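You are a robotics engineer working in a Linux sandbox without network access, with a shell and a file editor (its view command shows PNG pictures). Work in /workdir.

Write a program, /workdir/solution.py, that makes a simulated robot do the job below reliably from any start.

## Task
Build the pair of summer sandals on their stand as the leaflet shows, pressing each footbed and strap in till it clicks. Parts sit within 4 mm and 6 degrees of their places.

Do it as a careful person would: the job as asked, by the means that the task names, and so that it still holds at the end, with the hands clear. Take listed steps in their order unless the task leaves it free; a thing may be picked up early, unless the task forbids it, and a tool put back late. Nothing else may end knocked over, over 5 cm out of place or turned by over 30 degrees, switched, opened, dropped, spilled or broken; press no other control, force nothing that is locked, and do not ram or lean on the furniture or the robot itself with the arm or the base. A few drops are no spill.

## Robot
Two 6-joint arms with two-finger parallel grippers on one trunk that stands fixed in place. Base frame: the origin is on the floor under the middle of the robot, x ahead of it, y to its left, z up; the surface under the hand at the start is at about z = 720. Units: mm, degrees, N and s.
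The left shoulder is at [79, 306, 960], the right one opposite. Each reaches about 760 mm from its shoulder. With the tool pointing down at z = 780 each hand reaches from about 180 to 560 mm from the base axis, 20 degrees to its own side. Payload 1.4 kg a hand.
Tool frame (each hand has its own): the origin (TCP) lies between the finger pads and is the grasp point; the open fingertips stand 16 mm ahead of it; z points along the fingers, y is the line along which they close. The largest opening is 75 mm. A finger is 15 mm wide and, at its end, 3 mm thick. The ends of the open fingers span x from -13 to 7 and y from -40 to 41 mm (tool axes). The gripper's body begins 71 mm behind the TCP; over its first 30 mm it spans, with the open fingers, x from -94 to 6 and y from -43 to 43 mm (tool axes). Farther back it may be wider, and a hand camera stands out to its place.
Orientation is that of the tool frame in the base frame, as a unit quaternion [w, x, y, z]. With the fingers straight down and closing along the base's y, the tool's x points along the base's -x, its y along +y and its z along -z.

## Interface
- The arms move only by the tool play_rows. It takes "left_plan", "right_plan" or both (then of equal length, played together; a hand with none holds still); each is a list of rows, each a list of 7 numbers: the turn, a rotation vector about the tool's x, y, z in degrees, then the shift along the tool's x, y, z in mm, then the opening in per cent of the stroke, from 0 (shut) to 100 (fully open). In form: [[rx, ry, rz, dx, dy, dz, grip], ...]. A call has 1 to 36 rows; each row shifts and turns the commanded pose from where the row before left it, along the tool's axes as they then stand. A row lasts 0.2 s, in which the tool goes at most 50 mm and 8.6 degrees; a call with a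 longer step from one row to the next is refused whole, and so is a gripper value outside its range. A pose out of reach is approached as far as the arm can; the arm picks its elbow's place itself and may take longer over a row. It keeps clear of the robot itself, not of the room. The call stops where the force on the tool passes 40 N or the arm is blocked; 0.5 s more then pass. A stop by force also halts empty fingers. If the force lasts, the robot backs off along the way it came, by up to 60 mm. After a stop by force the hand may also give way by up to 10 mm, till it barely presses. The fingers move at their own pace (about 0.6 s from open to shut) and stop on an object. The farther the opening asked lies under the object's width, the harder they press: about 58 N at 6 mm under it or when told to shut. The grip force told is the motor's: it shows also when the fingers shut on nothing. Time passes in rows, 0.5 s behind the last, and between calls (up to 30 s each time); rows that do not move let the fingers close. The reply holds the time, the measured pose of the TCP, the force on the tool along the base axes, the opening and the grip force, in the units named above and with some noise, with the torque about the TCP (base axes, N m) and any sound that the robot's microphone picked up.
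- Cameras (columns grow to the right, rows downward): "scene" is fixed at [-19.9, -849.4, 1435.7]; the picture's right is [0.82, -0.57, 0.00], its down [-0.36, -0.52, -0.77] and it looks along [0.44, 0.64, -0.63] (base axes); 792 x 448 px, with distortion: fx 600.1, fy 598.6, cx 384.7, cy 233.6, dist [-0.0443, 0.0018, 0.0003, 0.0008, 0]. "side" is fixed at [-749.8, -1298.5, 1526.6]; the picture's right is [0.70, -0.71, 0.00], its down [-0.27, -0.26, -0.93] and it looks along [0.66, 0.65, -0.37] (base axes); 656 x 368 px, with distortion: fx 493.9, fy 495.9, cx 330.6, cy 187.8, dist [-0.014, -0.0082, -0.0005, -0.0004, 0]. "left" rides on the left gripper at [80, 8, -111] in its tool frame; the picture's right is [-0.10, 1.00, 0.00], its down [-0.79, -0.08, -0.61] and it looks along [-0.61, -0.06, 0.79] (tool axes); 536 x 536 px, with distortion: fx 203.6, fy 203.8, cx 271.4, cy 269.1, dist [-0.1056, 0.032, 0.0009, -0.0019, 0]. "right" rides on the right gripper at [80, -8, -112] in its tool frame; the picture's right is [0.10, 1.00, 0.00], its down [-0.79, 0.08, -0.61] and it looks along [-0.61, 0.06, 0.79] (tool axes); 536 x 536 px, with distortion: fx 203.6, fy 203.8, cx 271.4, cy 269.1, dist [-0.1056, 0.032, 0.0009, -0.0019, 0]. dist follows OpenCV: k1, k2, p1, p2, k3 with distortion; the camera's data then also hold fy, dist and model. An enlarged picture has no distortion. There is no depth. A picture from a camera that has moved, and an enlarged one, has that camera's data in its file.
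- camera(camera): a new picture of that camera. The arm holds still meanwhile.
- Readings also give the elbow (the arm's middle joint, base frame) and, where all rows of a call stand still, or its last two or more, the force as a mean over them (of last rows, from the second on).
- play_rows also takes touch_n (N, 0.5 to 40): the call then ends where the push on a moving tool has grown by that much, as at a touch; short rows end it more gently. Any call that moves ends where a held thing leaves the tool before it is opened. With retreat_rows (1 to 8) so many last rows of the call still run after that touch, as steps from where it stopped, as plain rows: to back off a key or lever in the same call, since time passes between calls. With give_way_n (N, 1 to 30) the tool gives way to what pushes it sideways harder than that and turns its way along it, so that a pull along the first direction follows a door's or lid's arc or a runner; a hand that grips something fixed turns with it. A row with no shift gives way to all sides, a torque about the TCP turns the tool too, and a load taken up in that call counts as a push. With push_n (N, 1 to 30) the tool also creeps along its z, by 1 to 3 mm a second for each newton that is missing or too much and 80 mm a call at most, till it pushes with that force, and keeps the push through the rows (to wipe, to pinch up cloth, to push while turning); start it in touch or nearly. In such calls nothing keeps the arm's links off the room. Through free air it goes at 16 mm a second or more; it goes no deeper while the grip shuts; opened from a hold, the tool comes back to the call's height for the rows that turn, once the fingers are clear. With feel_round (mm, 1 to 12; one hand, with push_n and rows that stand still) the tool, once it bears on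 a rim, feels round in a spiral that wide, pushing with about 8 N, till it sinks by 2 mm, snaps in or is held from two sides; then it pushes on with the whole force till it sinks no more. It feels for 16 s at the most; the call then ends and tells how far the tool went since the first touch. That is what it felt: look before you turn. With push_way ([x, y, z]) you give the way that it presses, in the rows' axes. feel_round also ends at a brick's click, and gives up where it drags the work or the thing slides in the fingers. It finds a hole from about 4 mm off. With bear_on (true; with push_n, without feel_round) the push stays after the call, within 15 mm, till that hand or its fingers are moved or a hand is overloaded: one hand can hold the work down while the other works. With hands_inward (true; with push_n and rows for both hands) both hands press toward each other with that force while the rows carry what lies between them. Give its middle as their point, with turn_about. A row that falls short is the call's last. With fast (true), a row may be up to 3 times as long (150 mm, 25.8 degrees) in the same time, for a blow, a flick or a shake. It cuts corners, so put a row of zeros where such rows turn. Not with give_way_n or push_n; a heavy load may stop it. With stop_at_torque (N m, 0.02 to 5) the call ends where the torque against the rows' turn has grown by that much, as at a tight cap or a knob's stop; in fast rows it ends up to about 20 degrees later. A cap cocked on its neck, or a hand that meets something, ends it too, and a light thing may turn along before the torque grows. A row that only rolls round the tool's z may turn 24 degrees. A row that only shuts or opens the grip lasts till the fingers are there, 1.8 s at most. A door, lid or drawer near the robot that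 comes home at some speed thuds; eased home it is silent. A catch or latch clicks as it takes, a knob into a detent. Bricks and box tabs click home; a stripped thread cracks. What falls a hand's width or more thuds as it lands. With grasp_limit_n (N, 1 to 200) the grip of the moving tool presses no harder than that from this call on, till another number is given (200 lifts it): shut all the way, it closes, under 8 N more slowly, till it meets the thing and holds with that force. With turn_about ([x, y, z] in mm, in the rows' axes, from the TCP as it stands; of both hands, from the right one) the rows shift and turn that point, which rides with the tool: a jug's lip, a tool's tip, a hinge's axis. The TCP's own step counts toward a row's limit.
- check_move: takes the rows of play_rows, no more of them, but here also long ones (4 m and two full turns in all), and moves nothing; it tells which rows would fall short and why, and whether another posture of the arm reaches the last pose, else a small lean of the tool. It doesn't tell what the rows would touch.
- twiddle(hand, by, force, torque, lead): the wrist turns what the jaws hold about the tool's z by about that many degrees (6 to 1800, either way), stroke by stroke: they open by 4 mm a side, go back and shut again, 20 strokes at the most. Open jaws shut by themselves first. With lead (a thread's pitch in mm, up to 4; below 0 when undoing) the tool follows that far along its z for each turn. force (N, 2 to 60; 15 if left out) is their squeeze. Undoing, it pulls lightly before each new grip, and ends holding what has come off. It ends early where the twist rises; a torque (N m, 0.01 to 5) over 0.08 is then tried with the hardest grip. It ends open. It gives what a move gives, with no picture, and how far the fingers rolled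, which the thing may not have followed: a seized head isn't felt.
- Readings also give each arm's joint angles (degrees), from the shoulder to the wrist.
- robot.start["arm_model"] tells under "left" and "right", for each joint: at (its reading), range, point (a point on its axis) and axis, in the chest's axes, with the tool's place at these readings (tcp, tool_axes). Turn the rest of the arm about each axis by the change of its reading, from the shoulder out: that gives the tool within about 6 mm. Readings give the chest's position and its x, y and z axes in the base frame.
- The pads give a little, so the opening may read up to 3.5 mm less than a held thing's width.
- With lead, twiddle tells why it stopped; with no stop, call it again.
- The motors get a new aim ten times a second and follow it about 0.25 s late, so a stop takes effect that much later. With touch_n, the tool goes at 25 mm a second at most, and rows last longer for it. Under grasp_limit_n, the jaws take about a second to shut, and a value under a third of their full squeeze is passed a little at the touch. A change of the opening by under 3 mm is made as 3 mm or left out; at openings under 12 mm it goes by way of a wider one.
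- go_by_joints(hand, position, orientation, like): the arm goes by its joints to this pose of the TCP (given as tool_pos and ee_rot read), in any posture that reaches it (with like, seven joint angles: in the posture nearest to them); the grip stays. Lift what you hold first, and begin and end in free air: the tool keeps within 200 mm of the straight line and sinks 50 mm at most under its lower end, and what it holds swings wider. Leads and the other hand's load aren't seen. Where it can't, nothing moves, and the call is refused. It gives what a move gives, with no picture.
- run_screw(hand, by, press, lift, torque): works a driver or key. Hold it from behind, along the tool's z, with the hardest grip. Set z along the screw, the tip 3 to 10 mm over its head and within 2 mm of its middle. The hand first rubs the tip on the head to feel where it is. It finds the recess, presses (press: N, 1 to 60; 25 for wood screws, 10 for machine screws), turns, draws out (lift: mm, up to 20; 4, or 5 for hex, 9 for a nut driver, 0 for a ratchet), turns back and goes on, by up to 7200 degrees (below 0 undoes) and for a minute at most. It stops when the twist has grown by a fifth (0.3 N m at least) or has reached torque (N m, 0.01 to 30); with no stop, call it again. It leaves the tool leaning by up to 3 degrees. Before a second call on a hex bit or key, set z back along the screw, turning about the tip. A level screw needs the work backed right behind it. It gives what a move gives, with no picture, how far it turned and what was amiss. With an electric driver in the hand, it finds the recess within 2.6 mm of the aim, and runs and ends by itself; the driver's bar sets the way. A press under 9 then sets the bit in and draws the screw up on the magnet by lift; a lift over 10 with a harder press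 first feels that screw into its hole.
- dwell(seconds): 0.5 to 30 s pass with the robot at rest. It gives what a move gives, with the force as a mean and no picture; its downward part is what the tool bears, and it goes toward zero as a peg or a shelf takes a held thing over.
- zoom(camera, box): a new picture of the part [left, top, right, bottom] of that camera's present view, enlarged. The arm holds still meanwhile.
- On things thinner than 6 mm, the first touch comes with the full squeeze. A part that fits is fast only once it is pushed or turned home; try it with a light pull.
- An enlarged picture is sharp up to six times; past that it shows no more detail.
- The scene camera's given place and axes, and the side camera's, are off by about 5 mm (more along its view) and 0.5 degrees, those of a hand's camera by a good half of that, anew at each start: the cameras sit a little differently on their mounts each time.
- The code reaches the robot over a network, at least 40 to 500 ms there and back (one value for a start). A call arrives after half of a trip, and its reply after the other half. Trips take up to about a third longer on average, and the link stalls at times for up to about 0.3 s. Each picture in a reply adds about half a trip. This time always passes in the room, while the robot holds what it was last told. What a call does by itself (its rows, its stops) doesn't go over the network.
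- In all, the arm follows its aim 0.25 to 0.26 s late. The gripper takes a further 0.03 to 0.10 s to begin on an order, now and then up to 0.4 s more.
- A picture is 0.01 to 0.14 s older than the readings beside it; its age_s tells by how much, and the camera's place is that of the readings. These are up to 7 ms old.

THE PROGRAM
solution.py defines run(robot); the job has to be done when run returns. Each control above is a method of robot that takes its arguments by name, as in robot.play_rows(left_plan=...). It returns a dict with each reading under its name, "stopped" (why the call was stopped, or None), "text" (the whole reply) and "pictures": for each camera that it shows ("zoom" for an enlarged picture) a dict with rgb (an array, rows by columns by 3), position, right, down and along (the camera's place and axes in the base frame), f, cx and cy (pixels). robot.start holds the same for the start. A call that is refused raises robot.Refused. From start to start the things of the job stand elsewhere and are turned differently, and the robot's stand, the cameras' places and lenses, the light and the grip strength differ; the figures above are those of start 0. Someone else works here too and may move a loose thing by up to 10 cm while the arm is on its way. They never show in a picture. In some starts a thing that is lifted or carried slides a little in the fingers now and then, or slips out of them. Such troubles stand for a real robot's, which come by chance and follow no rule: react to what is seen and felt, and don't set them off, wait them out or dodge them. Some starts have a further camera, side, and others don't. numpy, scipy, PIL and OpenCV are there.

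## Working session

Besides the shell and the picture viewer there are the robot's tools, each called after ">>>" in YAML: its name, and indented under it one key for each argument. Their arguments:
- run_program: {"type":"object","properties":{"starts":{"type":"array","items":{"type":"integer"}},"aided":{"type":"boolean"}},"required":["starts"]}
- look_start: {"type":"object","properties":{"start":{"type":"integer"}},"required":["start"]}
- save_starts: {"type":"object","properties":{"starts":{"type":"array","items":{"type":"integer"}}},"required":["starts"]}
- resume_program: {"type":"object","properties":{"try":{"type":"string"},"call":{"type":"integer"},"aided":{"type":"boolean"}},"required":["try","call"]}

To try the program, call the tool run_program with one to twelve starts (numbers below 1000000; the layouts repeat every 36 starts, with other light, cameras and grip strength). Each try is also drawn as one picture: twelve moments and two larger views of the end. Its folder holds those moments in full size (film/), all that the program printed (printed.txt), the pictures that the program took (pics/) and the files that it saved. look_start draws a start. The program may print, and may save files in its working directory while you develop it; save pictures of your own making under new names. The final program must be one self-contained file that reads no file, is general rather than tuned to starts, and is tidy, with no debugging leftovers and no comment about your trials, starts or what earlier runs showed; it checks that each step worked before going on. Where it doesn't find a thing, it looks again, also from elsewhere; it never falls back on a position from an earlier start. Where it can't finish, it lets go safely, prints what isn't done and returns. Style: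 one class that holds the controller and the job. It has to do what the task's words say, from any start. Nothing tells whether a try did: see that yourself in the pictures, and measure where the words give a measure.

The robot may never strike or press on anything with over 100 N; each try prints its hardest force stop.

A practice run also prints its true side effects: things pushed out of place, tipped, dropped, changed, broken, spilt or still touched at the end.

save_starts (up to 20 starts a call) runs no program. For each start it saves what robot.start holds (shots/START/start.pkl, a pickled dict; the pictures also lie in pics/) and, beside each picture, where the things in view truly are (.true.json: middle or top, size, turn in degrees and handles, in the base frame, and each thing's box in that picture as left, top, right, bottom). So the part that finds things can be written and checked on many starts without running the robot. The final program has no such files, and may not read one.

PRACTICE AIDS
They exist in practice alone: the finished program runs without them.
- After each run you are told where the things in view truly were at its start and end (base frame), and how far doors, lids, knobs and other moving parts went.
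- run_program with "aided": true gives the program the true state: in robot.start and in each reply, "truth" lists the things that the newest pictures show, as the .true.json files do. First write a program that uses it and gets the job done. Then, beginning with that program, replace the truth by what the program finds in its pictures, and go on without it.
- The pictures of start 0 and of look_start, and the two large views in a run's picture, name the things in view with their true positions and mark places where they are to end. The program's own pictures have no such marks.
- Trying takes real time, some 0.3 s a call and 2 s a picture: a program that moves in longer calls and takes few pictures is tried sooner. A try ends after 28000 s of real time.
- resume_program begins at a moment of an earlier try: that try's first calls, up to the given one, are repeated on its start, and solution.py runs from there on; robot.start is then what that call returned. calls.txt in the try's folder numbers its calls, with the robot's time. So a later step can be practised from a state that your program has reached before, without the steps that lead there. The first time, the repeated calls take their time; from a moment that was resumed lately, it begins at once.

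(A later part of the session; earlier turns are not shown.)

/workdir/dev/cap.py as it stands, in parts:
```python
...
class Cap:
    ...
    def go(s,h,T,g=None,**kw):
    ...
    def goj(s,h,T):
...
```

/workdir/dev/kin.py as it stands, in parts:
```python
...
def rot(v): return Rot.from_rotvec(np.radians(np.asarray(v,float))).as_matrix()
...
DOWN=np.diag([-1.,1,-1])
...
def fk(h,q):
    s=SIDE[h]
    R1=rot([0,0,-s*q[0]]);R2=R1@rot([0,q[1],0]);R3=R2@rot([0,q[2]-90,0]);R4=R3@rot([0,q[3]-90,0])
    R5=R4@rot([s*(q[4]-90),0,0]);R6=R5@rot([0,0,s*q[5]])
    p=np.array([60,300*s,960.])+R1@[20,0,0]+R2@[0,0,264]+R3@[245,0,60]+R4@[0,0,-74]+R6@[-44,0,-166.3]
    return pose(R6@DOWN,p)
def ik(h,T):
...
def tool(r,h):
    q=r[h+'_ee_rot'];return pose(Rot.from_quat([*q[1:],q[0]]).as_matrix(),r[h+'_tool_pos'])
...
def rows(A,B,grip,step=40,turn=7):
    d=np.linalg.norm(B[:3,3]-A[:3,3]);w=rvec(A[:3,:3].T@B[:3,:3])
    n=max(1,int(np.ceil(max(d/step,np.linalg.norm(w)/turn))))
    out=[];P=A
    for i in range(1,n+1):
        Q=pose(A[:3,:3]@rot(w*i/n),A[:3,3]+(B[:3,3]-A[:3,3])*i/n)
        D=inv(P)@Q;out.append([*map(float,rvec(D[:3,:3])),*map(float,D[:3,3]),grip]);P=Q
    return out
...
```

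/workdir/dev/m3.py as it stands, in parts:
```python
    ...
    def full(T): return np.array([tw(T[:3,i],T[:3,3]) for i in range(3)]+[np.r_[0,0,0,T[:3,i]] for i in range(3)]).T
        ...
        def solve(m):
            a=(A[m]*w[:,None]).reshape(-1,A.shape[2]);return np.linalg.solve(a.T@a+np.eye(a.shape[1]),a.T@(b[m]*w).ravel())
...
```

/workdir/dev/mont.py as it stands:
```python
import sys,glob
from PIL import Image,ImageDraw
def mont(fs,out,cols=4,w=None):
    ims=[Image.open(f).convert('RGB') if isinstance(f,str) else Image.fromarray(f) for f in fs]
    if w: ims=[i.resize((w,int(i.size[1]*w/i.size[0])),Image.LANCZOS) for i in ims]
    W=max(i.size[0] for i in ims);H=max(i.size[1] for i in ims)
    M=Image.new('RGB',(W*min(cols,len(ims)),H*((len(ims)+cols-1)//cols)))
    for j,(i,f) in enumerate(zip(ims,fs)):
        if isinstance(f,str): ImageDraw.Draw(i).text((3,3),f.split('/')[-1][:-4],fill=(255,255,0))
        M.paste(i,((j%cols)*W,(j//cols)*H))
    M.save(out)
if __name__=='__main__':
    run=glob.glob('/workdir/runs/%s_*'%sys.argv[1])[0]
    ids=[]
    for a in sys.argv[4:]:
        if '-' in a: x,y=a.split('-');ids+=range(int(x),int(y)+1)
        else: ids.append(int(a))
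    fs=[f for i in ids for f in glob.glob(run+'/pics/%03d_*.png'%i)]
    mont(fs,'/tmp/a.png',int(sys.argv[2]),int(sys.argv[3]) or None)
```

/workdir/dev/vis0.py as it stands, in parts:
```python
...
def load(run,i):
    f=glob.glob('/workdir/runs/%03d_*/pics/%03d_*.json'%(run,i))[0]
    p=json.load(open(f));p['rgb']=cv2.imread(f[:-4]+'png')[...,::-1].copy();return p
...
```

View /tmp/a.png

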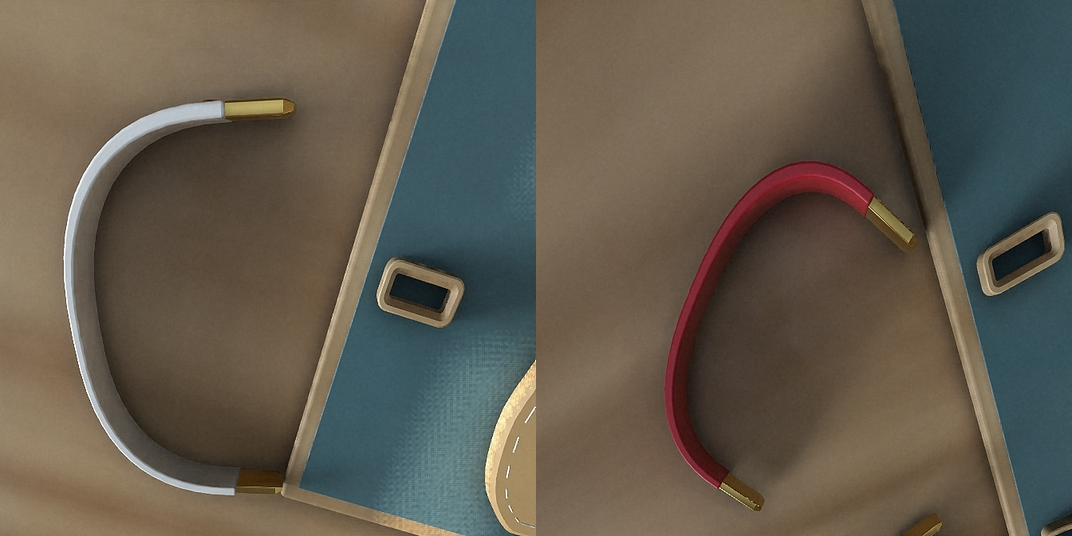

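```bash
mkdir -p /workdir/src; cd /workdir/src; cat > a_geometry.py <<'E'
"""Builds a pair of summer sandals on their stand with two arms and their hand cameras."""
from types import SimpleNamespace as Record

import cv2
import numpy as np
from scipy.spatial.transform import Rotation

# ----------------------------------------------------------------------------- poses (mm, degrees)


def pose(turn=(0, 0, 0), shift=(0, 0, 0)):
    """The 4 x 4 pose of a rotation vector and a shift; both may be stacks."""
    turn, shift = np.broadcast_arrays(np.asarray(turn, float), np.asarray(shift, float))
    T = np.zeros(turn.shape[:-1] + (4, 4))
    matrices = Rotation.from_rotvec(np.radians(turn).reshape(-1, 3)).as_matrix()
    T[..., :3, :3] = matrices.reshape(turn.shape + (3,))
    T[..., :3, 3] = shift
    T[..., 3, 3] = 1
    return T


def at(x=0, y=0, z=0):
    return pose(shift=np.stack(np.broadcast_arrays(x, y, z), -1))


def turned(x=0, y=0, z=0):
    return pose(np.stack(np.broadcast_arrays(x, y, z), -1))


def step(v):
    """The pose of six numbers, the turn first."""
    v = np.asarray(v, float)
    return pose(v[..., :3], v[..., 3:])


def numbers(T):
    """The reverse of step."""
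    turn = Rotation.from_matrix(T[..., :3, :3].reshape(-1, 3, 3)).as_rotvec(degrees=True)
    return np.concatenate([turn.reshape(T.shape[:-2] + (3,)), T[..., :3, 3]], -1)


inv = np.linalg.inv
norm = np.linalg.norm


def apply(T, points):
    return np.asarray(points, float) @ np.swapaxes(T[..., :3, :3], -1, -2) + (
        T[..., None, :3, 3] if T.ndim > 2 else T[:3, 3])


def unit(v):
    return v / (norm(v, axis=-1, keepdims=True) + 1e-12)


def between(A, B, parts):
    """Poses on the straight way from A to B, at these fractions of it."""
    return A @ step(np.multiply.outer(parts, numbers(inv(A) @ B)))


def apart(A, B):
    """The angle and the distance between two poses."""
    v = numbers(inv(A) @ B)
    return norm(v[..., :3], axis=-1), norm(v[..., 3:], axis=-1)


# ----------------------------------------------------------------------------- the arms

SIDE = {"left": 1, "right": -1}
JOINT_LOW = np.array([-148, -88, 2, -88, 2, -118.0])
JOINT_HIGH = np.array([173, 118, 175, 88, 178, 118.0])
UPPER_ARM, FOREARM = 264, np.hypot(245, 60)
FLANGE = pose((0, 180, 0), (-44, 0, -166.3))


def links(hand, q):
    """The frames of the six links and of the tool at the joint angles q (the shoulder's first)."""
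    s, q = SIDE[hand], np.moveaxis(np.asarray(q, float), -1, 0)
    frames = [at(60, 300 * s, 960) @ turned(z=-s * q[0])]
    for link in (at(20) @ turned(y=q[1]), at(z=264) @ turned(y=q[2] - 90), at(245, 0, 60) @ turned(y=q[3] - 90),
                 at(z=-74) @ turned(x=s * (q[4] - 90)), turned(z=s * q[5]), FLANGE):
        frames.append(frames[-1] @ link)
    return frames


def joints(hand, T):
    """The joint angles for tool poses, and the room left to the nearest limit (below 0: out of reach)."""
    s, x, z = SIDE[hand], T[..., :3, 0], T[..., :3, 2]
    wrist = T[..., :3, 3] - 44 * x - 166.3 * z - (60, 300 * s, 960)
    yaw = np.arctan2(wrist[..., 1], wrist[..., 0])
    c, n = np.cos(yaw), np.sin(yaw)
    z_out, z_side = z[..., 0] * c + z[..., 1] * n, z[..., 1] * c - z[..., 0] * n
    x_out, x_side = x[..., 0] * c + x[..., 1] * n, x[..., 1] * c - x[..., 0] * n
    pitch, swing = np.arctan2(-z_out, -z[..., 2]), np.arcsin(np.clip(z_side, -1, 1))
    out = np.hypot(wrist[..., 0], wrist[..., 1]) - 20 + 74 * np.sin(pitch)
    up = wrist[..., 2] + 74 * np.cos(pitch)
    span = np.hypot(out, up)
    bend = np.arccos(np.clip((span ** 2 - UPPER_ARM ** 2 - FOREARM ** 2) / (2 * UPPER_ARM * FOREARM), -1, 1))
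    shoulder = np.arctan2(out, up) - np.arctan2(FOREARM * np.sin(bend), UPPER_ARM + FOREARM * np.cos(bend))
    elbow = bend + np.arctan2(60, 245)
    roll = np.arctan2(-x_side * np.cos(swing) - (x_out * np.sin(pitch) + x[..., 2] * np.cos(pitch)) * np.sin(swing),
                      x[..., 2] * np.sin(pitch) - x_out * np.cos(pitch))
    q = np.degrees(np.stack([-s * yaw, shoulder, elbow, (pitch - shoulder - elbow) % (2 * np.pi) - np.pi,
                             np.pi / 2 + s * swing, s * roll], -1))
    return q, np.minimum(np.minimum(q - JOINT_LOW, JOINT_HIGH - q).min(-1), (UPPER_ARM + FOREARM - span) / 1.5)


# ----------------------------------------------------------------------------- shapes, made of six-sided cells

FELT, TABLE, WOOD, PRINT, CORK, SOLE, TAN, BRASS, RED, WHITE, BLUE, GREY, OTHER = range(13)
FACES = np.array([[0, 1, 2, 3], [4, 5, 6, 7], [0, 1, 5, 4], [1, 2, 6, 5], [2, 3, 7, 6], [3, 0, 4, 7]])


def along_edges(starts, ends, spacing):
    """Evenly spaced points on line segments, and the segments' directions there."""
    starts, ends = starts.reshape(-1, 3), ends.reshape(-1, 3)
    counts = np.round(norm(ends - starts, axis=1) / spacing + 0.2).astype(int)
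    index = np.repeat(np.arange(len(counts)), counts)
    parts = (np.arange(len(index)) - np.repeat(np.cumsum(counts) - counts, counts) + 0.5) / counts[index]
    return starts[index] + (ends - starts)[index] * parts[:, None], unit(ends - starts)[index]


def loft(sections, material, spacing=None, ribs=False):
    """A solid through a row of quadrilaterals; with a spacing, its edges are looked for in pictures."""
    sections = np.asarray(sections, float)
    corners = np.concatenate([sections[:-1], sections[1:]], 1)
    faces, centres = corners[:, FACES], corners.mean(1)
    normals = unit(np.cross(faces[:, :, 2] - faces[:, :, 0], faces[:, :, 3] - faces[:, :, 1]))
    normals *= np.sign(((faces.mean(2) - centres[:, None]) * normals).sum(-1))[..., None]
    rings = sections if ribs else sections[[0, -1]]
    points, tangents = along_edges(np.concatenate([sections[:-1], rings]),
                                   np.concatenate([sections[1:], np.roll(rings, 1, 1)]), spacing or 1e9)
    return Record(corners=corners, centres=centres, radii=norm(corners - centres[:, None], axis=2).max(1),
                  normals=normals, offsets=(normals * faces.mean(2)).sum(-1), points=points, tangents=tangents,
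                  materials=np.full(len(corners), material))


def join(shapes):
    shapes = list(shapes)
    return Record(**{key: np.concatenate([vars(s)[key] for s in shapes]) for key in vars(shapes[0])})


def placed(shape, T):
    normals = shape.normals @ T[:3, :3].T
    return Record(**{**vars(shape), "corners": apply(T, shape.corners), "centres": apply(T, shape.centres),
                     "normals": normals, "offsets": shape.offsets + normals @ T[:3, 3],
                     "points": apply(T, shape.points), "tangents": shape.tangents @ T[:3, :3].T})


def block(x, y, levels, material, spacing=None):
    """An upright block about (x, y); each level gives a height and the half sizes there."""
    signs = ((-1, -1), (1, -1), (1, 1), (-1, 1))
    return loft([[(x + i * a, y + j * b, z) for i, j in signs] for z, a, b in levels], material, spacing)


def cast(shape, rays):
    """Depth, material and normal where rays from the origin first meet a shape."""
    i, j = np.nonzero((shape.centres ** 2).sum(1) - (rays @ shape.centres.T) ** 2 < shape.radii ** 2)
    rate = np.einsum("pkj,pj->pk", shape.normals[j], rays[i]) + 1e-12
    depths = shape.offsets[j] / rate
    entries = np.where(rate < 0, depths, -np.inf)
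    entry = entries.max(1)
    hits = np.nonzero((entry < np.where(rate > 0, depths, np.inf).min(1)) & (entry > 0))[0]
    hits = hits[np.argsort(-entry[hits])]
    depth, material, normal = np.full(len(rays), 1e4), np.full(len(rays), OTHER), np.zeros((len(rays), 3))
    depth[i[hits]], material[i[hits]] = entry[hits], shape.materials[j[hits]]
    normal[i[hits]] = shape.normals[j[hits], entries[hits].argmax(1)]
    return depth, material, normal


def clearance(shape, points, radii=0.0, enough=20.0):
    """How far a set of balls stays off a shape."""
    radii = np.broadcast_to(radii, points.shape[:-1]).ravel()
    points = points.reshape(-1, 3)
    room = (radii.max() + enough)
    near = np.nonzero((shape.corners.min(1) < points.max(0) + room).all(1)
                      & (shape.corners.max(1) > points.min(0) - room).all(1))[0]
    centres = shape.centres[near]
    squares = (points ** 2).sum(1)[:, None] - 2 * points @ centres.T + (centres ** 2).sum(1)
    i, j = np.nonzero(squares < (shape.radii[near] + radii[:, None] + enough) ** 2)
    gaps = (np.einsum("pkj,pj->pk", shape.normals[near[j]], points[i]) - shape.offsets[near[j]]).max(1)
    gaps = np.maximum(gaps, np.sqrt(np.abs(squares[i, j])) - shape.radii[near[j]])
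    return (gaps - radii[i]).min(initial=enough)

E
cat > b_shapes.py <<'E'

# The sole of the right sandal from heel to toe: y, x of its inner side, x of its outer side.
SOLE_OUTLINE = np.array([
    (-117.4, -7.9, 10.8), (-111.3, -18.3, 20.1), (-105.5, -23.1, 24.8), (-95, -27.5, 29.3), (-83, -29.6, 31.0),
    (-60, -26.0, 30.2), (-40, -23.1, 29.7), (-24, -21.9, 29.7), (-12, -23.6, 30.6), (5, -29.2, 33.5),
    (20, -35.2, 36.9), (33, -40.7, 40.4), (42, -43.0, 41.0), (60, -45.1, 38.9), (78, -47.7, 35.9),
    (89.6, -45.5, 29.2), (99.5, -42.1, 21.7), (109.7, -35.3, 9.6), (115.5, -27.1, -0.8), (117.3, -21.9, -5.6)])
PINS = ((30.7, -83.5), (101, -83.5), (36.5, -107), (96, -107), (16.5, 97.5), (96, 98.7))
STAND_TOP, SANDAL_OFFSET = 12, 65
PLATFORM_TOP, RECESS_FLOOR, SOCKET_TOP, FOOTBED_TOP = 24, 18, 21, 12
TANG, STRAP_WIDTH, STRAP_WALL = 17.0, 20, 3.0
# For each strap: the x and y of its middle in the right sandal, half its span, its arch's height and squareness.
STRAPS = {
    "red": Record(x=-6.53, y=80.84, half=46.58, rise=33.5, power=2.6, material=RED),
    "white": Record(x=-0.70, y=38.96, half=48.62, rise=49.5, power=2.6, material=WHITE),
    "blue": Record(x=2.89, y=-7.2, half=38.05, rise=69.5, power=2.6, material=BLUE)}
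# A finger from its tip to its root: z, x of its front and back edges, y of its inner and outer faces.
FINGER = np.array([(16, 5.2, -3.8, 0, 1.6), (14.8, 6, -5.5, 0, 2.0), (-11, 6, -24.6, 0, 5.5),
                   (-26, 6, -40.5, 0.6, 10.5), (-38, 6, -54, 1.2, 15), (-48, 6, -72, 1.7, 19),
                   (-55, 6, -90, 2, 22), (-71, 6, -94, 2, 24)])


def sole_ring(mirror, inset, z):
    """The sole's outline, drawn in by inset: up its outer side and down its inner side."""
    y, inner, outer = SOLE_OUTLINE.T
    ring = np.concatenate([np.c_[outer, y], np.c_[inner, y][::-1]])
    normals = unit(np.roll(ring, -1, 0) - ring) @ [[0, -1], [1, 0]]
    mitres = normals + np.roll(normals, 1, 0)
    ring = ring - inset * mitres / (mitres * normals).sum(1, keepdims=True)
    return np.c_[ring * (mirror, 1), np.full(len(ring), z)]


def sole_slab(mirror, lower, upper, material, spacing=None):
    """A layer in the sole's shape; lower and upper give the inset and the height of its faces."""
    low, high, n = sole_ring(mirror, *lower), sole_ring(mirror, *upper), len(SOLE_OUTLINE)
    return loft(np.stack([low[:n], high[:n], high[::-1][:n], low[::-1][:n]], 1), material, spacing)


def stand_shape():
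    shapes = [block(0, 0, [(0, 131, 131), (10.8, 131, 131)], WOOD, 9),
              block(0, 0, [(10.8, 131, 131), (STAND_TOP, 129.8, 129.8)], WOOD)]
    for mirror in (1, -1):
        mark = sole_slab(mirror, (0, STAND_TOP - 0.5), (0, STAND_TOP + 0.02), PRINT, 9)
        on_top = mark.points[:, 2] > STAND_TOP
        mark.points, mark.tangents = mark.points[on_top], mark.tangents[on_top]
        shapes.append(placed(mark, at(mirror * SANDAL_OFFSET)))
        shapes += [block(mirror * x, y, [(STAND_TOP, 3.7, 3.7), (STAND_TOP + 11, 2.2, 2.2)], BRASS) for x, y in PINS]
    return join(shapes)


def platform_shape(mirror):
    rim = np.stack([sole_ring(mirror, *corner) for corner in
                    ((0, RECESS_FLOOR), (0, PLATFORM_TOP), (1.1, PLATFORM_TOP), (3.3, RECESS_FLOOR))], 1)
    rim = loft(np.concatenate([rim, rim[:1]]), CORK, 9)
    on_top = rim.points[:, 2] > PLATFORM_TOP - 0.1
    rim.points, rim.tangents = rim.points[on_top], rim.tangents[on_top]
    shapes = [sole_slab(mirror, (0, 0), (0, 3.8), SOLE, 9), sole_slab(mirror, (0, 3.8), (0, RECESS_FLOOR), CORK), rim]
    for strap in STRAPS.values():
        shapes += [block(mirror * strap.x + end * strap.half, strap.y, [(2, 4.7, 10.5), (SOCKET_TOP, 4.7, 10.5)],
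                         BRASS, 6) for end in (1, -1)]
    return join(shapes)


def footbed_shape(mirror):
    inset = 4.2
    return join([sole_slab(mirror, (inset + 1.3, 0), (inset, 1.3), TAN, 8),
                 sole_slab(mirror, (inset, 1.3), (inset, 10.5), TAN),
                 sole_slab(mirror, (inset, 10.5), (inset + 1.5, FOOTBED_TOP), TAN, 8)])


def arch(strap, count=21):
    """Points and outward normals of the middle of a strap's wall; x runs along its span, z up from the tangs."""
    angles = np.linspace(0, np.pi, 2001)
    line = np.c_[strap.half * np.sign(np.cos(angles)) * np.abs(np.cos(angles)) ** (2 / strap.power),
                 0 * angles, strap.rise * np.abs(np.sin(angles)) ** (2 / strap.power)]
    lengths = np.r_[0, np.cumsum(norm(np.diff(line, axis=0), axis=1))]
    index = np.minimum(np.searchsorted(lengths, np.linspace(0, lengths[-1], count)), len(line) - 1)
    return line[index], np.cross((0, 1, 0), unit(np.gradient(line, axis=0)))[index]


def strap_shape(strap):
    line, normals = arch(strap)
    sections = [line + normals * i * STRAP_WALL / 2 + (0, j * STRAP_WIDTH / 2, 0)
                for i, j in ((1, 1), (1, -1), (-1, -1), (-1, 1))]
    levels = [(-TANG, 0.6, 6.5), (2 - TANG, 1.4, 7.6), (0, 1.4, 7.6)]
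    return join([loft(np.stack(sections, 1), strap.material, 4, ribs=True)]
                + [block(end * strap.half, 0, levels, BRASS, 2.5) for end in (1, -1)])


def gripper_shape(opening, spacing=None):
    shapes = [block(-44, 0, [(-101, 50, 43), (-71, 50, 43)], GREY)]
    for side in (1, -1):
        sections = np.array([[(x, side * (opening / 2 + y), z) for x, y in
                              ((front, inner), (front, outer), (back, outer), (back, inner))]
                             for z, front, back, inner, outer in FINGER])
        shapes += [loft(sections[:4], GREY, spacing), loft(sections[3:], GREY)]
    return join(shapes)

E
cat > c_vision.py <<'E'

# ----------------------------------------------------------------------------- fitting shapes to pictures

COLOURS = np.array([(55, 88, 95), (150, 118, 78), (170, 135, 88), (100, 78, 56), (170, 145, 108), (185, 180, 168),
                    (170, 138, 90), (125, 100, 40), (135, 25, 32), (185, 183, 180), (35, 55, 140), (50, 52, 56),
                    (120, 115, 110)])
# Brightness and two hues from logarithms of red, green and blue. Shade changes the first, so it counts little.
TONE_AXES = np.array([[0.13, 0.13, 0.13], [0.7, 0, -0.7], [-0.5, 1.0, -0.5]], np.float32)


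def tones(rgb):
    return np.log(np.asarray(rgb, np.float32) + 14) @ TONE_AXES.T


PALETTE = tones(COLOURS)


def picture(data):
    return Record(tones=tones(data["rgb"]), f=data["f"], centre=np.array([data["cx"], data["cy"]]) - 0.5,
                  size=np.array(data["rgb"].shape[1::-1]), slopes={})


def pixels(pic, points):
    return points[..., :2] / np.maximum(points[..., 2:], 5) * pic.f + pic.centre


def in_view(pic, uv, border=0):
    return ((uv > border) & (uv < pic.size - 1 - border)).all(-1)


def lookup(image, uv):
    u = np.clip(uv[..., 0] + 0.5, 0, image.shape[1] - 1).astype(np.int32)
    v = np.clip(uv[..., 1] + 0.5, 0, image.shape[0] - 1).astype(np.int32)
    return image.reshape((-1,) + image.shape[2:]).take(v * image.shape[1] + u, axis=0)


def crossways(points, tangents):
    """The normals, in the picture, of edges given in the camera's frame."""
    along = unit(tangents[..., :2] - points[..., :2] / np.maximum(points[..., 2:], 5) * tangents[..., 2:])
    return np.stack([along[..., 1], -along[..., 0]], -1)


def visible_edges(pic, shape, Z, around):
    """The edges that a shape at Z shows among the things around it, with the change of tone to expect."""
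    own = placed(shape, Z)
    scene = join([own, around])
    sight = np.cross(own.tangents, unit(own.points))
    index = np.nonzero(in_view(pic, pixels(pic, own.points), 2) & (norm(sight, axis=1) > 0.3))[0]
    points, aside = own.points[index], 0.15 * unit(sight[index])
    (depth_a, stuff_a, normal_a), (depth_b, stuff_b, normal_b) = (cast(scene, unit(points + s * aside)) for s in (1, -1))
    contrast = PALETTE[stuff_a] - PALETTE[stuff_b]
    signed = (norm(contrast, axis=1) > 0.17) & (stuff_a != OTHER) & (stuff_b != OTHER)
    drawn = signed | (stuff_a != stuff_b) | (np.abs(depth_a - depth_b) > 6) | ((normal_a * normal_b).sum(1) < 0.5)
    keep = drawn & (np.abs(np.minimum(depth_a, depth_b) - norm(points, axis=1)) < 1.5)
    contrast = np.where(signed[:, None], unit(contrast), (1, 0, 0))
    return Record(points=shape.points[index[keep]], tangents=shape.tangents[index[keep]], signed=signed[keep],
                  contrast=contrast[keep].astype(np.float32), weights=np.where(signed[keep], 1, 0.35))


def edge_scores(pic, edges, poses, blur):
    """For each pose, how much of the edges lies on changes of tone that run their way."""
    if blur not in pic.slopes:
        soft = cv2.GaussianBlur(pic.tones, (0, 0), blur)
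        pic.slopes[blur] = np.stack([cv2.Sobel(soft, -1, 1, 0), cv2.Sobel(soft, -1, 0, 1)], -1) * (blur * 0.3)
    pick = slice(None, None, len(edges.points) // 200 + 1)
    points = apply(poses, edges.points[pick]).astype(np.float32)
    normals = crossways(points, (edges.tangents[pick] @ np.swapaxes(poses[:, :3, :3], 1, 2)).astype(np.float32))
    uv = pixels(pic, points)
    slope = (lookup(pic.slopes[blur], uv) * edges.contrast[pick, :, None]).sum(2)
    across = slope[..., 0] * normals[..., 0] + slope[..., 1] * normals[..., 1]
    along = np.abs(slope[..., 0] * normals[..., 1] - slope[..., 1] * normals[..., 0])
    across = np.where(edges.signed[pick], across, np.abs(across))
    fits = np.maximum(across - along, 0) / (np.abs(across) + along + np.where(edges.signed[pick], 0.06, 0.03))
    return (fits * in_view(pic, uv)) @ edges.weights[pick] / edges.weights[pick].sum()


def find_edges(pic, edges, Z, reach):
    """Where each edge point shows in the picture, up to about reach pixels off; its normal; how clear it is."""
    points = apply(Z, edges.points)
    uv, normals = pixels(pic, points), crossways(points, edges.tangents @ Z[:3, :3].T)
    offsets = np.arange(-2 * reach - 2, 2 * reach + 2.1, 0.5)
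    soft, profiles = cv2.GaussianBlur(pic.tones, (0, 0), 0.8), 0
    for aside in (-3, -1.5, 0, 1.5, 3):
        grid = (uv + aside * normals[:, ::-1] * (1, -1))[:, None] + offsets[:, None] * normals[:, None]
        profiles += cv2.remap(soft, grid.astype(np.float32), None, cv2.INTER_LINEAR, borderMode=cv2.BORDER_REPLICATE)
    slopes = np.gradient(np.einsum("nkc,nc->nk", profiles / 5, edges.contrast), 0.5, axis=1)
    slopes = np.where(edges.signed[:, None], slopes, np.abs(slopes))
    before, here, after = slopes[:, :-2], slopes[:, 1:-1], slopes[:, 2:]
    peaks = np.where((here >= before) & (here > after), np.maximum(here, 0), 0)
    best = np.arange(len(uv)), (peaks * np.exp(-0.5 * (offsets[1:-1] / reach) ** 2)).argmax(1)
    vertex = 0.25 * (before - after)[best] / np.minimum((before - 2 * here + after)[best], -1e-9)
    clear = np.clip((peaks[best] - 0.006) / np.where(edges.signed, 0.02, 0.012), 0, 1)
    return uv + (offsets[1:-1][best[1]] + np.clip(vertex, -0.25, 0.25))[:, None] * normals, normals, clear


def search(pic, edges, Z, covariance, rng):
    """The best fitting pose near Z, by sampling ever more finely round the best ones so far."""
    root = np.linalg.cholesky(covariance)
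    draws = rng.normal(size=(1200, 6))
    draws[0] = 0
    shifts = pixels(pic, apply(Z @ step(draws[:60] @ root.T), edges.points[::5]))
    spread = np.sqrt(((shifts - shifts[0]) ** 2).sum(-1).mean())
    for blur in (12, 8, 6, 4, 3, 2, 1.5):
        if blur <= max(spread * 0.6, 2):
            scores = edge_scores(pic, edges, Z @ step(draws @ root.T), blur) - 0.003 * (draws ** 2).sum(1)
            best = draws[np.argsort(-scores)[:16]]
            scatter = rng.normal(size=(320, 6)) * min(0.5, 1.3 * blur / spread)
            mixes = (best[rng.integers(16, size=320)] - best[rng.integers(16, size=320)]) * rng.random((320, 1)) ** 2
            draws = np.concatenate([best, np.repeat(best, 20, 0) + scatter * rng.random((320, 1)) + mixes])
    return Z @ step(best[0] @ root.T)


def fit(pic, shape, guess, covariance, around, rng):
    """Fits a shape's pose in the camera's frame. Gives the pose, what the picture tells of it, and a quality."""
    Z, prior = guess, inv(covariance)
    edges = visible_edges(pic, shape, Z, around)
    if edges.weights.sum() > 12:
        Z = search(pic, edges, Z, covariance, rng)
    for reach in (4, 2.5, 1.5):
        edges = visible_edges(pic, shape, Z, around) if reach > 2 else edges
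        if edges.weights.sum() <= 12:
            return Record(Z=guess, quality=0.0, count=0)
        found, normals, clear = find_edges(pic, edges, Z, reach)
        noise = np.hypot(0.5, 0.2 * pic.f / apply(Z, edges.points)[:, 2])
        share = min(1, 40 / edges.weights.sum())
        for _ in range(4):
            misses = ((pixels(pic, apply(Z @ step(1e-3 * np.eye(7, 6, -1)), edges.points)) - found) * normals).sum(-1)
            miss, slopes = misses[0] / noise, (misses[1:] - misses[0]) / 1e-3 / noise
            weights = share * edges.weights * clear / (1 + (miss * 2 / reach) ** 2) ** 2
            information, pull = (slopes * weights) @ slopes.T, -(slopes * weights) @ miss
            change = np.linalg.solve(information + prior, pull - prior @ numbers(inv(guess) @ Z))
            Z = Z @ step(change)
    quality = (edges.weights * clear * np.exp(-0.5 * (miss / 1.5) ** 2)).sum() / edges.weights.sum()
    return Record(Z=Z, information=information, pull=pull - information @ change, quality=quality,
                  count=edges.weights.sum())

E
cat > /workdir/dev/build.sh <<'E'
cd /workdir; cat src/[a-z]_*.py > dev/sol.py
E
sh /workdir/dev/build.sh
cat > /workdir/dev/t1.py <<'E'
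from sol import *
import pickle,time,sys
from mont import mont
np.set_printoptions(precision=2,suppress=True,linewidth=170)
def draw(rgb,pic,shape,Z,around,k=1,gam=.7):
    e=visible_edges(pic,shape,Z,around);im=cv2.resize(((rgb/255.)**gam*255).astype(np.uint8),None,fx=k,fy=k,interpolation=cv2.INTER_CUBIC)
    for u,s in zip(pixels(pic,apply(Z,e.points)),e.signed): cv2.circle(im,tuple(np.round((u+.5)*k-.5).astype(int).tolist()),1,(0,255,0) if s else (255,0,255),-1)
    return im
def shape_of(name):
    w=name.split()
    if 'stand' in name: return stand_shape()
    if 'strap' in name: return strap_shape(STRAPS[w[0]])
    return (platform_shape if 'platform' in name else footbed_shape)(-1 if w[0]=='left' else 1)
def poses_of(t):
    n=t['name'];c=t['centre']
    if 'stand' in n: return [pose((0,0,t['yaw']),(*c[:2],729))]
    if 'strap' not in n: return [pose((0,0,t['yaw']),(*c[:2],t['foot_top_z'][0]))@at((2.3 if 'plat' in n else 3.2)*(-1 if 'left' in n else 1))]
    s=STRAPS[n.split()[0]];mid=(s.rise+1.5-TANG)/2
    return [pose((0,0,t['yaw']),c)@turned(x=k*t['tilt'])@at(z=-mid) for k in((1,-1) if t['tilt'] else (1,))]
def ground(TR):
    st=[t for t in TR if 'stand' in t['name']][0]
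    return [block(400,0,[(700,600,900),(720,600,900)],TABLE),placed(block(0,0,[(721,436,161),(729,436,161)],FELT),pose((0,0,st['yaw']),(*st['centre'][:2],0))@at(0,-5))]
def cases(name):
    O=pickle.load(open('views.pkl','rb'))
    for s in (7,20,10,15):
        log,mount,TR=pickle.load(open(f'/workdir/runs/008_start{s}/log.pkl','rb'));last={}
        for e in log:
            if (s,e['k']) in O: last[e['cam']]=O[s,e['k']]['Cw']
            elif e['thing']['name']=='sandal stand': last.pop(e['cam'],None)
            if name in e['thing']['name'] and e['cam'] in last:
                C=last[e['cam']]
                around=join([placed(x,inv(C)) for x in ground(TR)]+[placed(gripper_shape(75),inv(mount[e['cam']]))])
                yield Record(key=(s,e['k']),C=C,rgb=e['pic']['rgb'],data=e['pic'],t=e['thing'],around=around,cam=e['cam'])
if __name__=='__main__':
    rng=np.random.default_rng(0);out=[]
    for name in sys.argv[1:]:
        for c in cases(name):
            sh=shape_of(c.t['name']);pic=picture(c.data);t0=time.time()
            cov=np.diag([1,1,3,4,4,2.] if 'strap' not in c.t['name'] else [5,5,5,3,3,3.])**2
            F=[(fit(pic,sh,inv(c.C)@T,cov,c.around,rng),T) for T in poses_of(c.t)];f,T=max(F,key=lambda x:x[0].quality)
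            c.f=f;out.append(c);c.err=numbers(inv(T)@c.C@f.Z);c.dt=(time.time()-t0)/len(F)
        o=[c for c in out if name in c.t['name']]
        print(name,len(o),'q',np.percentile([c.f.quality for c in o],[0,10,25,50,90]),'mean',np.median([c.err for c in o],0),'sd',np.std([c.err for c in o],0),'t',np.mean([c.dt for c in o]))
    pickle.dump([(c.key,c.t,c.f.Z,c.f.quality) for c in out],open('fits.pkl','wb'))
    out.sort(key=lambda c:c.f.quality)
    mont([draw(c.rgb,picture(c.data),shape_of(c.t['name']),c.f.Z,c.around) for c in out[:4]+out[len(out)//2::len(out)//8+1][:4]],'/tmp/a.png',4,380)
E
cd /workdir/dev; time python3 t1.py platform footbed red white blue
```

```text
Traceback (most recent call last):
  File "/workdir/dev/t1.py", line 37, in <module>
    for c in cases(name):
             ~~~~~^^^^^^
  File "/workdir/dev/t1.py", line 32, in cases
    around=join([placed(x,inv(C)) for x in ground(TR)]+[placed(gripper_shape(75),inv(mount[e['cam']]))])
                                                                                     ~~~~~^^^^^^^^^^
KeyError: 'scene'

real	0m0.511s
user	0m0.532s
sys	0m0.147s
```

```bash
cd /workdir/dev; sed -i "s/if name in e\['thing'\]\['name'\] and e\['cam'\] in last:/if name in e['thing']['name'] and e['cam'] in last and e['cam']!='scene':/" t1.py; export OMP_NUM_THREADS=1; time python3 t1.py platform footbed red white blue
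```

```text
platform 79 q [0.38 0.5  0.54 0.57 0.65] mean [-0.13 -0.08 -0.09 -0.57 -0.6  -2.15] sd [0.35 0.44 0.44 0.76 1.43 0.64] t 0.12056491344789916
footbed 25 q [0.72 0.87 0.89 0.92 0.98] mean [-0.21 -0.16 -0.24 -1.71  0.12 -0.65] sd [0.19 0.55 0.49 2.09 2.17 0.92] t 0.077487154006958Traceback (most recent call last):
  File "/workdir/dev/t1.py", line 43, in <module>
    print(name,len(o),'q',np.percentile([c.f.quality for c in o],[0,10,25,50,90]),'mean',np.median([c.err for c in o],0),'sd',np.std([c.err for c in o],0),'t',np.mean([c.dt for c in o]))
                          ~~~~~~~~~~~~~^^^^^^^^^^^^^^^^^^^^^^^^^^^^^^^^^^^^^^^^^^
    return _quantile_unchecked(
        a, q, axis, out, overwrite_input, method, keepdims, weights)
    return _ureduce(a,
                    func=_quantile_ureduce_func,
    ...<5 lines>...
                    overwrite_input=overwrite_input,
                    method=method)
    r = func(a, **kwargs)
    result = _quantile(arr,
                       quantiles=q,
    ...<2 lines>...
                       out=out,
                       weights=wgt)
    slices_having_nans = np.isnan(arr[-1, ...])
                                  ~~~^^^^^^^^^
IndexError: index -1 is out of bounds for axis 0 with size 0

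real	0m12.743s
user	0m12.022s
sys	0m0.632s
```

View /tmp/a.png

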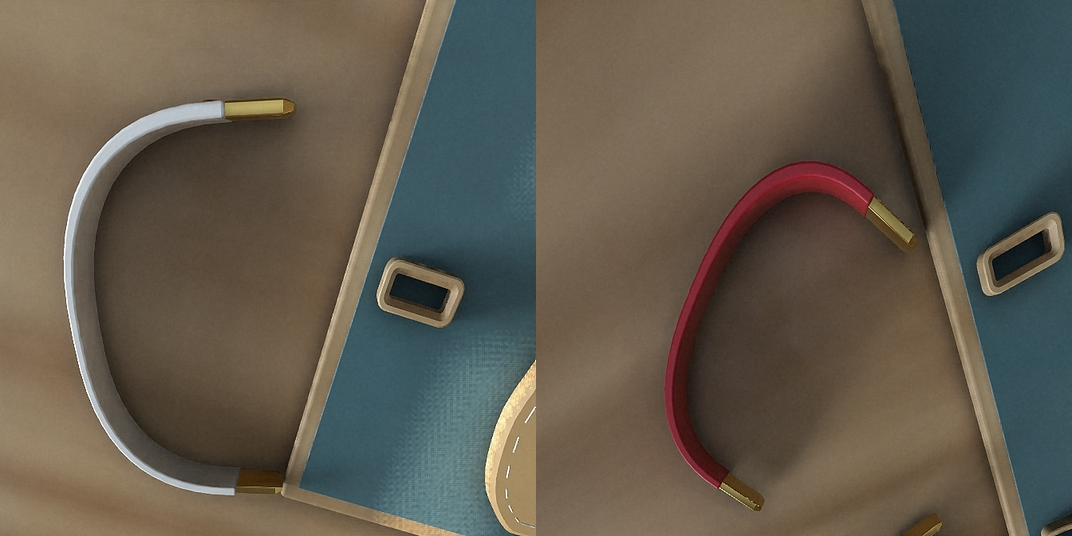

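```bash
cd /workdir/dev; export OMP_NUM_THREADS=1; time python3 t1.py stand platform white blue; sed -i 's/xx/xx/' t1.py
```

```text
stand 125 q [0.74 0.91 0.93 0.95 0.98] mean [-0.01  0.01  0.   -0.    0.05 -0.09] sd [0.07 0.08 0.04 0.12 0.2  0.15] t 0.12426858139038086
platform 79 q [0.42 0.49 0.53 0.58 0.64] mean [-0.11 -0.03 -0.15 -0.56 -0.48 -2.25] sd [0.37 0.48 0.45 0.72 1.58 0.67] t 0.12378065797347057Traceback (most recent call last):
  File "/workdir/dev/t1.py", line 43, in <module>
    print(name,len(o),'q',np.percentile([c.f.quality for c in o],[0,10,25,50,90]),'mean',np.median([c.err for c in o],0),'sd',np.std([c.err for c in o],0),'t',np.mean([c.dt for c in o]))
                          ~~~~~~~~~~~~~^^^^^^^^^^^^^^^^^^^^^^^^^^^^^^^^^^^^^^^^^^
    return _quantile_unchecked(
        a, q, axis, out, overwrite_input, method, keepdims, weights)
    return _ureduce(a,
                    func=_quantile_ureduce_func,
    ...<5 lines>...
                    overwrite_input=overwrite_input,
                    method=method)
    r = func(a, **kwargs)
    result = _quantile(arr,
                       quantiles=q,
    ...<2 lines>...
                       out=out,
                       weights=wgt)
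    slices_having_nans = np.isnan(arr[-1, ...])
                                  ~~~^^^^^^^^^
IndexError: index -1 is out of bounds for axis 0 with size 0

real	0m27.117s
user	0m26.201s
sys	0m0.620s
```

View /tmp/a.png

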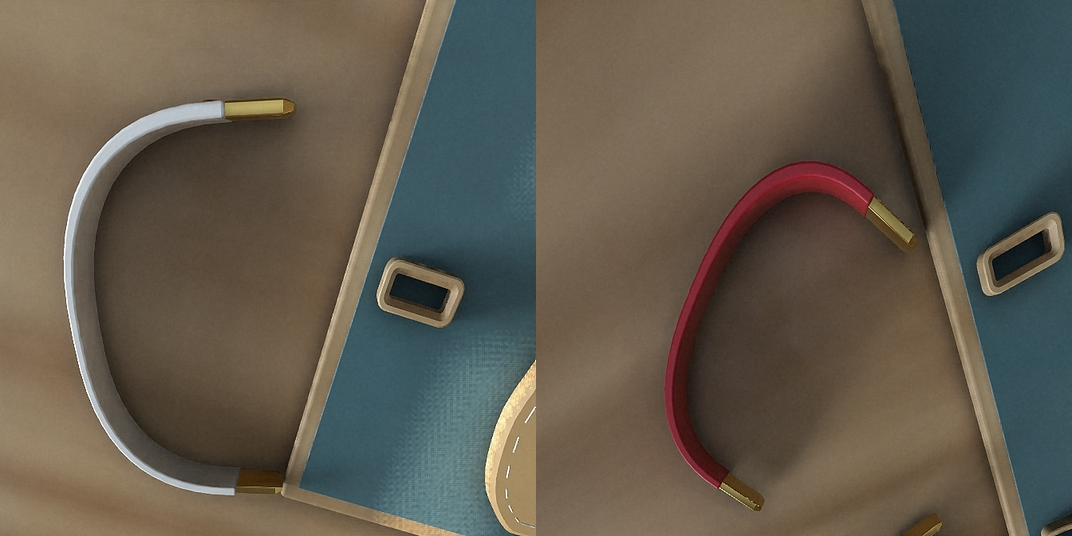

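```bash
cd /workdir/dev; export OMP_NUM_THREADS=1; time python3 t1.py platform blue && echo ok
```

```text
platform 79 q [0.38 0.5  0.54 0.57 0.65] mean [-0.13 -0.08 -0.09 -0.57 -0.6  -2.15] sd [0.35 0.44 0.44 0.76 1.43 0.64] t 0.1309296752833113
blue 29 q [0.59 0.64 0.72 0.84 0.92] mean [ 0.06  0.13  0.11  0.44  0.45 -3.04] sd [0.32 0.78 0.53 0.92 1.63 0.95] t 0.15806004096721782
ok
real	0m16.907s
user	0m16.218s
sys	0m0.457s
```

View /tmp/a.png

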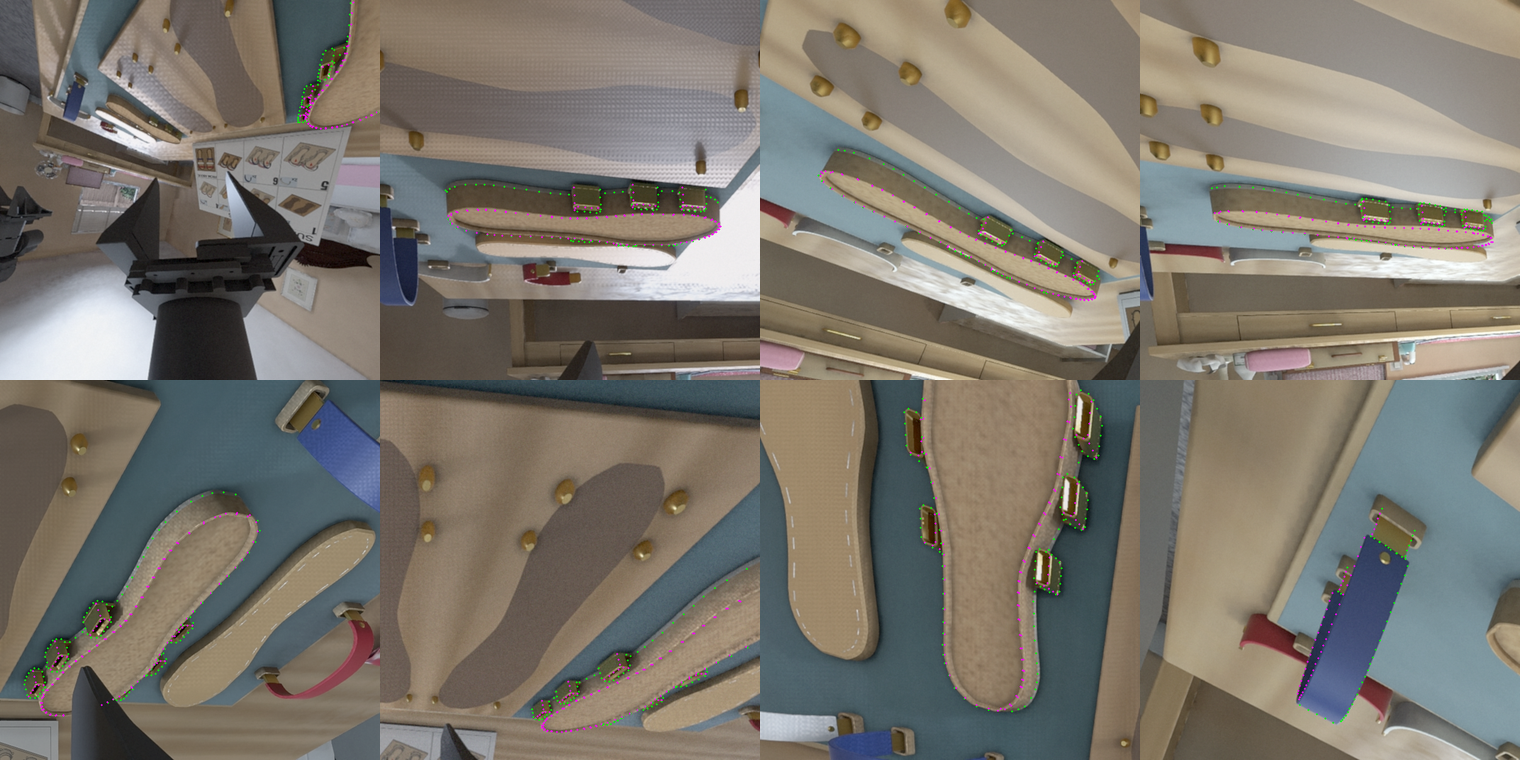

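```bash
cd /workdir; grep -n "def grav" -A12 dev/m3.py; cat > solution.py <<'E'
import sys,os,time,pickle
sys.path.insert(0,'/workdir/dev')
from cap import *
def run(robot):
    c=Cap(robot);h='right'
    st=[t for t in robot.start['truth'] if t['name']=='sandal stand'][0];S=np.array(st['centre'])
    def rep(tag):
        T=tool(c.r,h);print('%-9s'%tag,'dq',ik(h,c.C[h])[0]-ik(h,T)[0],'dp',c.C[h][:3,3]-T[:3,3],'F',c.r[h+'_ft_force'],c.r['stopped'] or '')
    def dq(v,n=1):
        T=fk(h,ik(h,c.C[h])[0]+v);D=inv(c.C[h])@T;R=rows(c.C[h],T,c.g[h]);c.r=robot.play_rows(**{h+'_plan':R});c.C[h]=T;rep('q%+.2f'%v[0])
    c.g[h]=0
    c.goj(h,pose(rot([0,-15,0])@DOWN,[S[0],S[1],800]));rep('big')
    c.r=robot.dwell(seconds=2);rep('dwell')
    for v in (2,.2,.2,-.2,-.2,-.2,-.2,-.2,-.2,-2,-5,1,5): dq(np.ones(6)*v)
    c.r=robot.dwell(seconds=3);rep('dwell')
    c.go(h,pose(rot([0,-15,0])@DOWN,[S[0],S[1],785]));rep('over')
    for i in range(2):
        c.go(h,pose(None,[0,0,-5])@c.C[h]);rep('down5')
    c.go(h,pose(None,[0,0,-35])@c.C[h],touch_n=6);rep('touch');print(c.r['text'],tool(c.r,h)[:3,3])
    z=[[0,0,0,0,0,0,0]]*3
    c.r=robot.play_rows(right_plan=z);print(tool(c.r,h)[:3,3],c.r['right_ft_force'])
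    up=list(map(float,tool(c.r,h)[2,:3]))
    for d in (-2,-2,-2,-2,-2,-2,4,4,4,4,10):
        c.r=robot.play_rows(right_plan=[[0,0,0,*[u*d for u in up],0]]);print(d,tool(c.r,h)[:3,3],c.r['right_ft_force'],c.r['stopped'])
    c.r=robot.play_rows(right_plan=z*2,push_n=25,push_way=[-u for u in up]);print(c.r['text'])
    c.r=robot.play_rows(right_plan=z*4,push_n=25,push_way=[-u for u in up]);print(c.r['text'])
    for d in (0,5,5,5,10):
        c.r=robot.play_rows(right_plan=[[0,0,0,*[u*d for u in up],0]]);print(d,tool(c.r,h)[:3,3],c.r['right_ft_force'],c.r['stopped'])
E
```

```text
11:def grav(h,q):
12-    F,ax=frames(h,q)
13-    ms=[(1,1.2,[0,0,130]),(2,.9,[120,0,50]),(3,.45,[20,0,-55]),(4,.4,[0,0,-15]),(5,.7,[-3,0,-75])]
14-    return np.array([sum(np.cross(apply(F[k],c)-F[j][:3,3],[0,0,-9.81*m])@ax[j] for k,m,c in ms if k>=j)/1000 for j in range(6)])
15-def cols(e,prev):
16-    h=e['cam'];q=e['q'];F,ax=frames(h,q);c=e['Cr'][:3,3];out={}
17-    def tw(a,p): return np.r_[a,np.cross(a,c-p)*np.pi/180]
18-    J=np.array([tw(a,f[:3,3]) for a,f in zip(ax,F)]).T
19-    def full(T): return np.array([tw(T[:3,i],T[:3,3]) for i in range(3)]+[np.r_[0,0,0,T[:3,i]] for i in range(3)]).T
20-    out['off']=J;out['mount']=full(e['Cr']);out['world']=full(pose(None,[450,-50,740]))[:,[2,3,4,5]]
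21-    g=grav(h,q);out['sag']=(J*g)[:,1:5];out['gain']=J*np.radians(q-[20,20,100,45,90,0])
22-    out['sin']=np.c_[J*np.sin(np.radians(q)),J*np.cos(np.radians(q))]
23-    out['dh']=np.concatenate([full(f) for f in F[:5]],1);out['base']=full(pose(None,[60,300*SIDE[h],960]))
```

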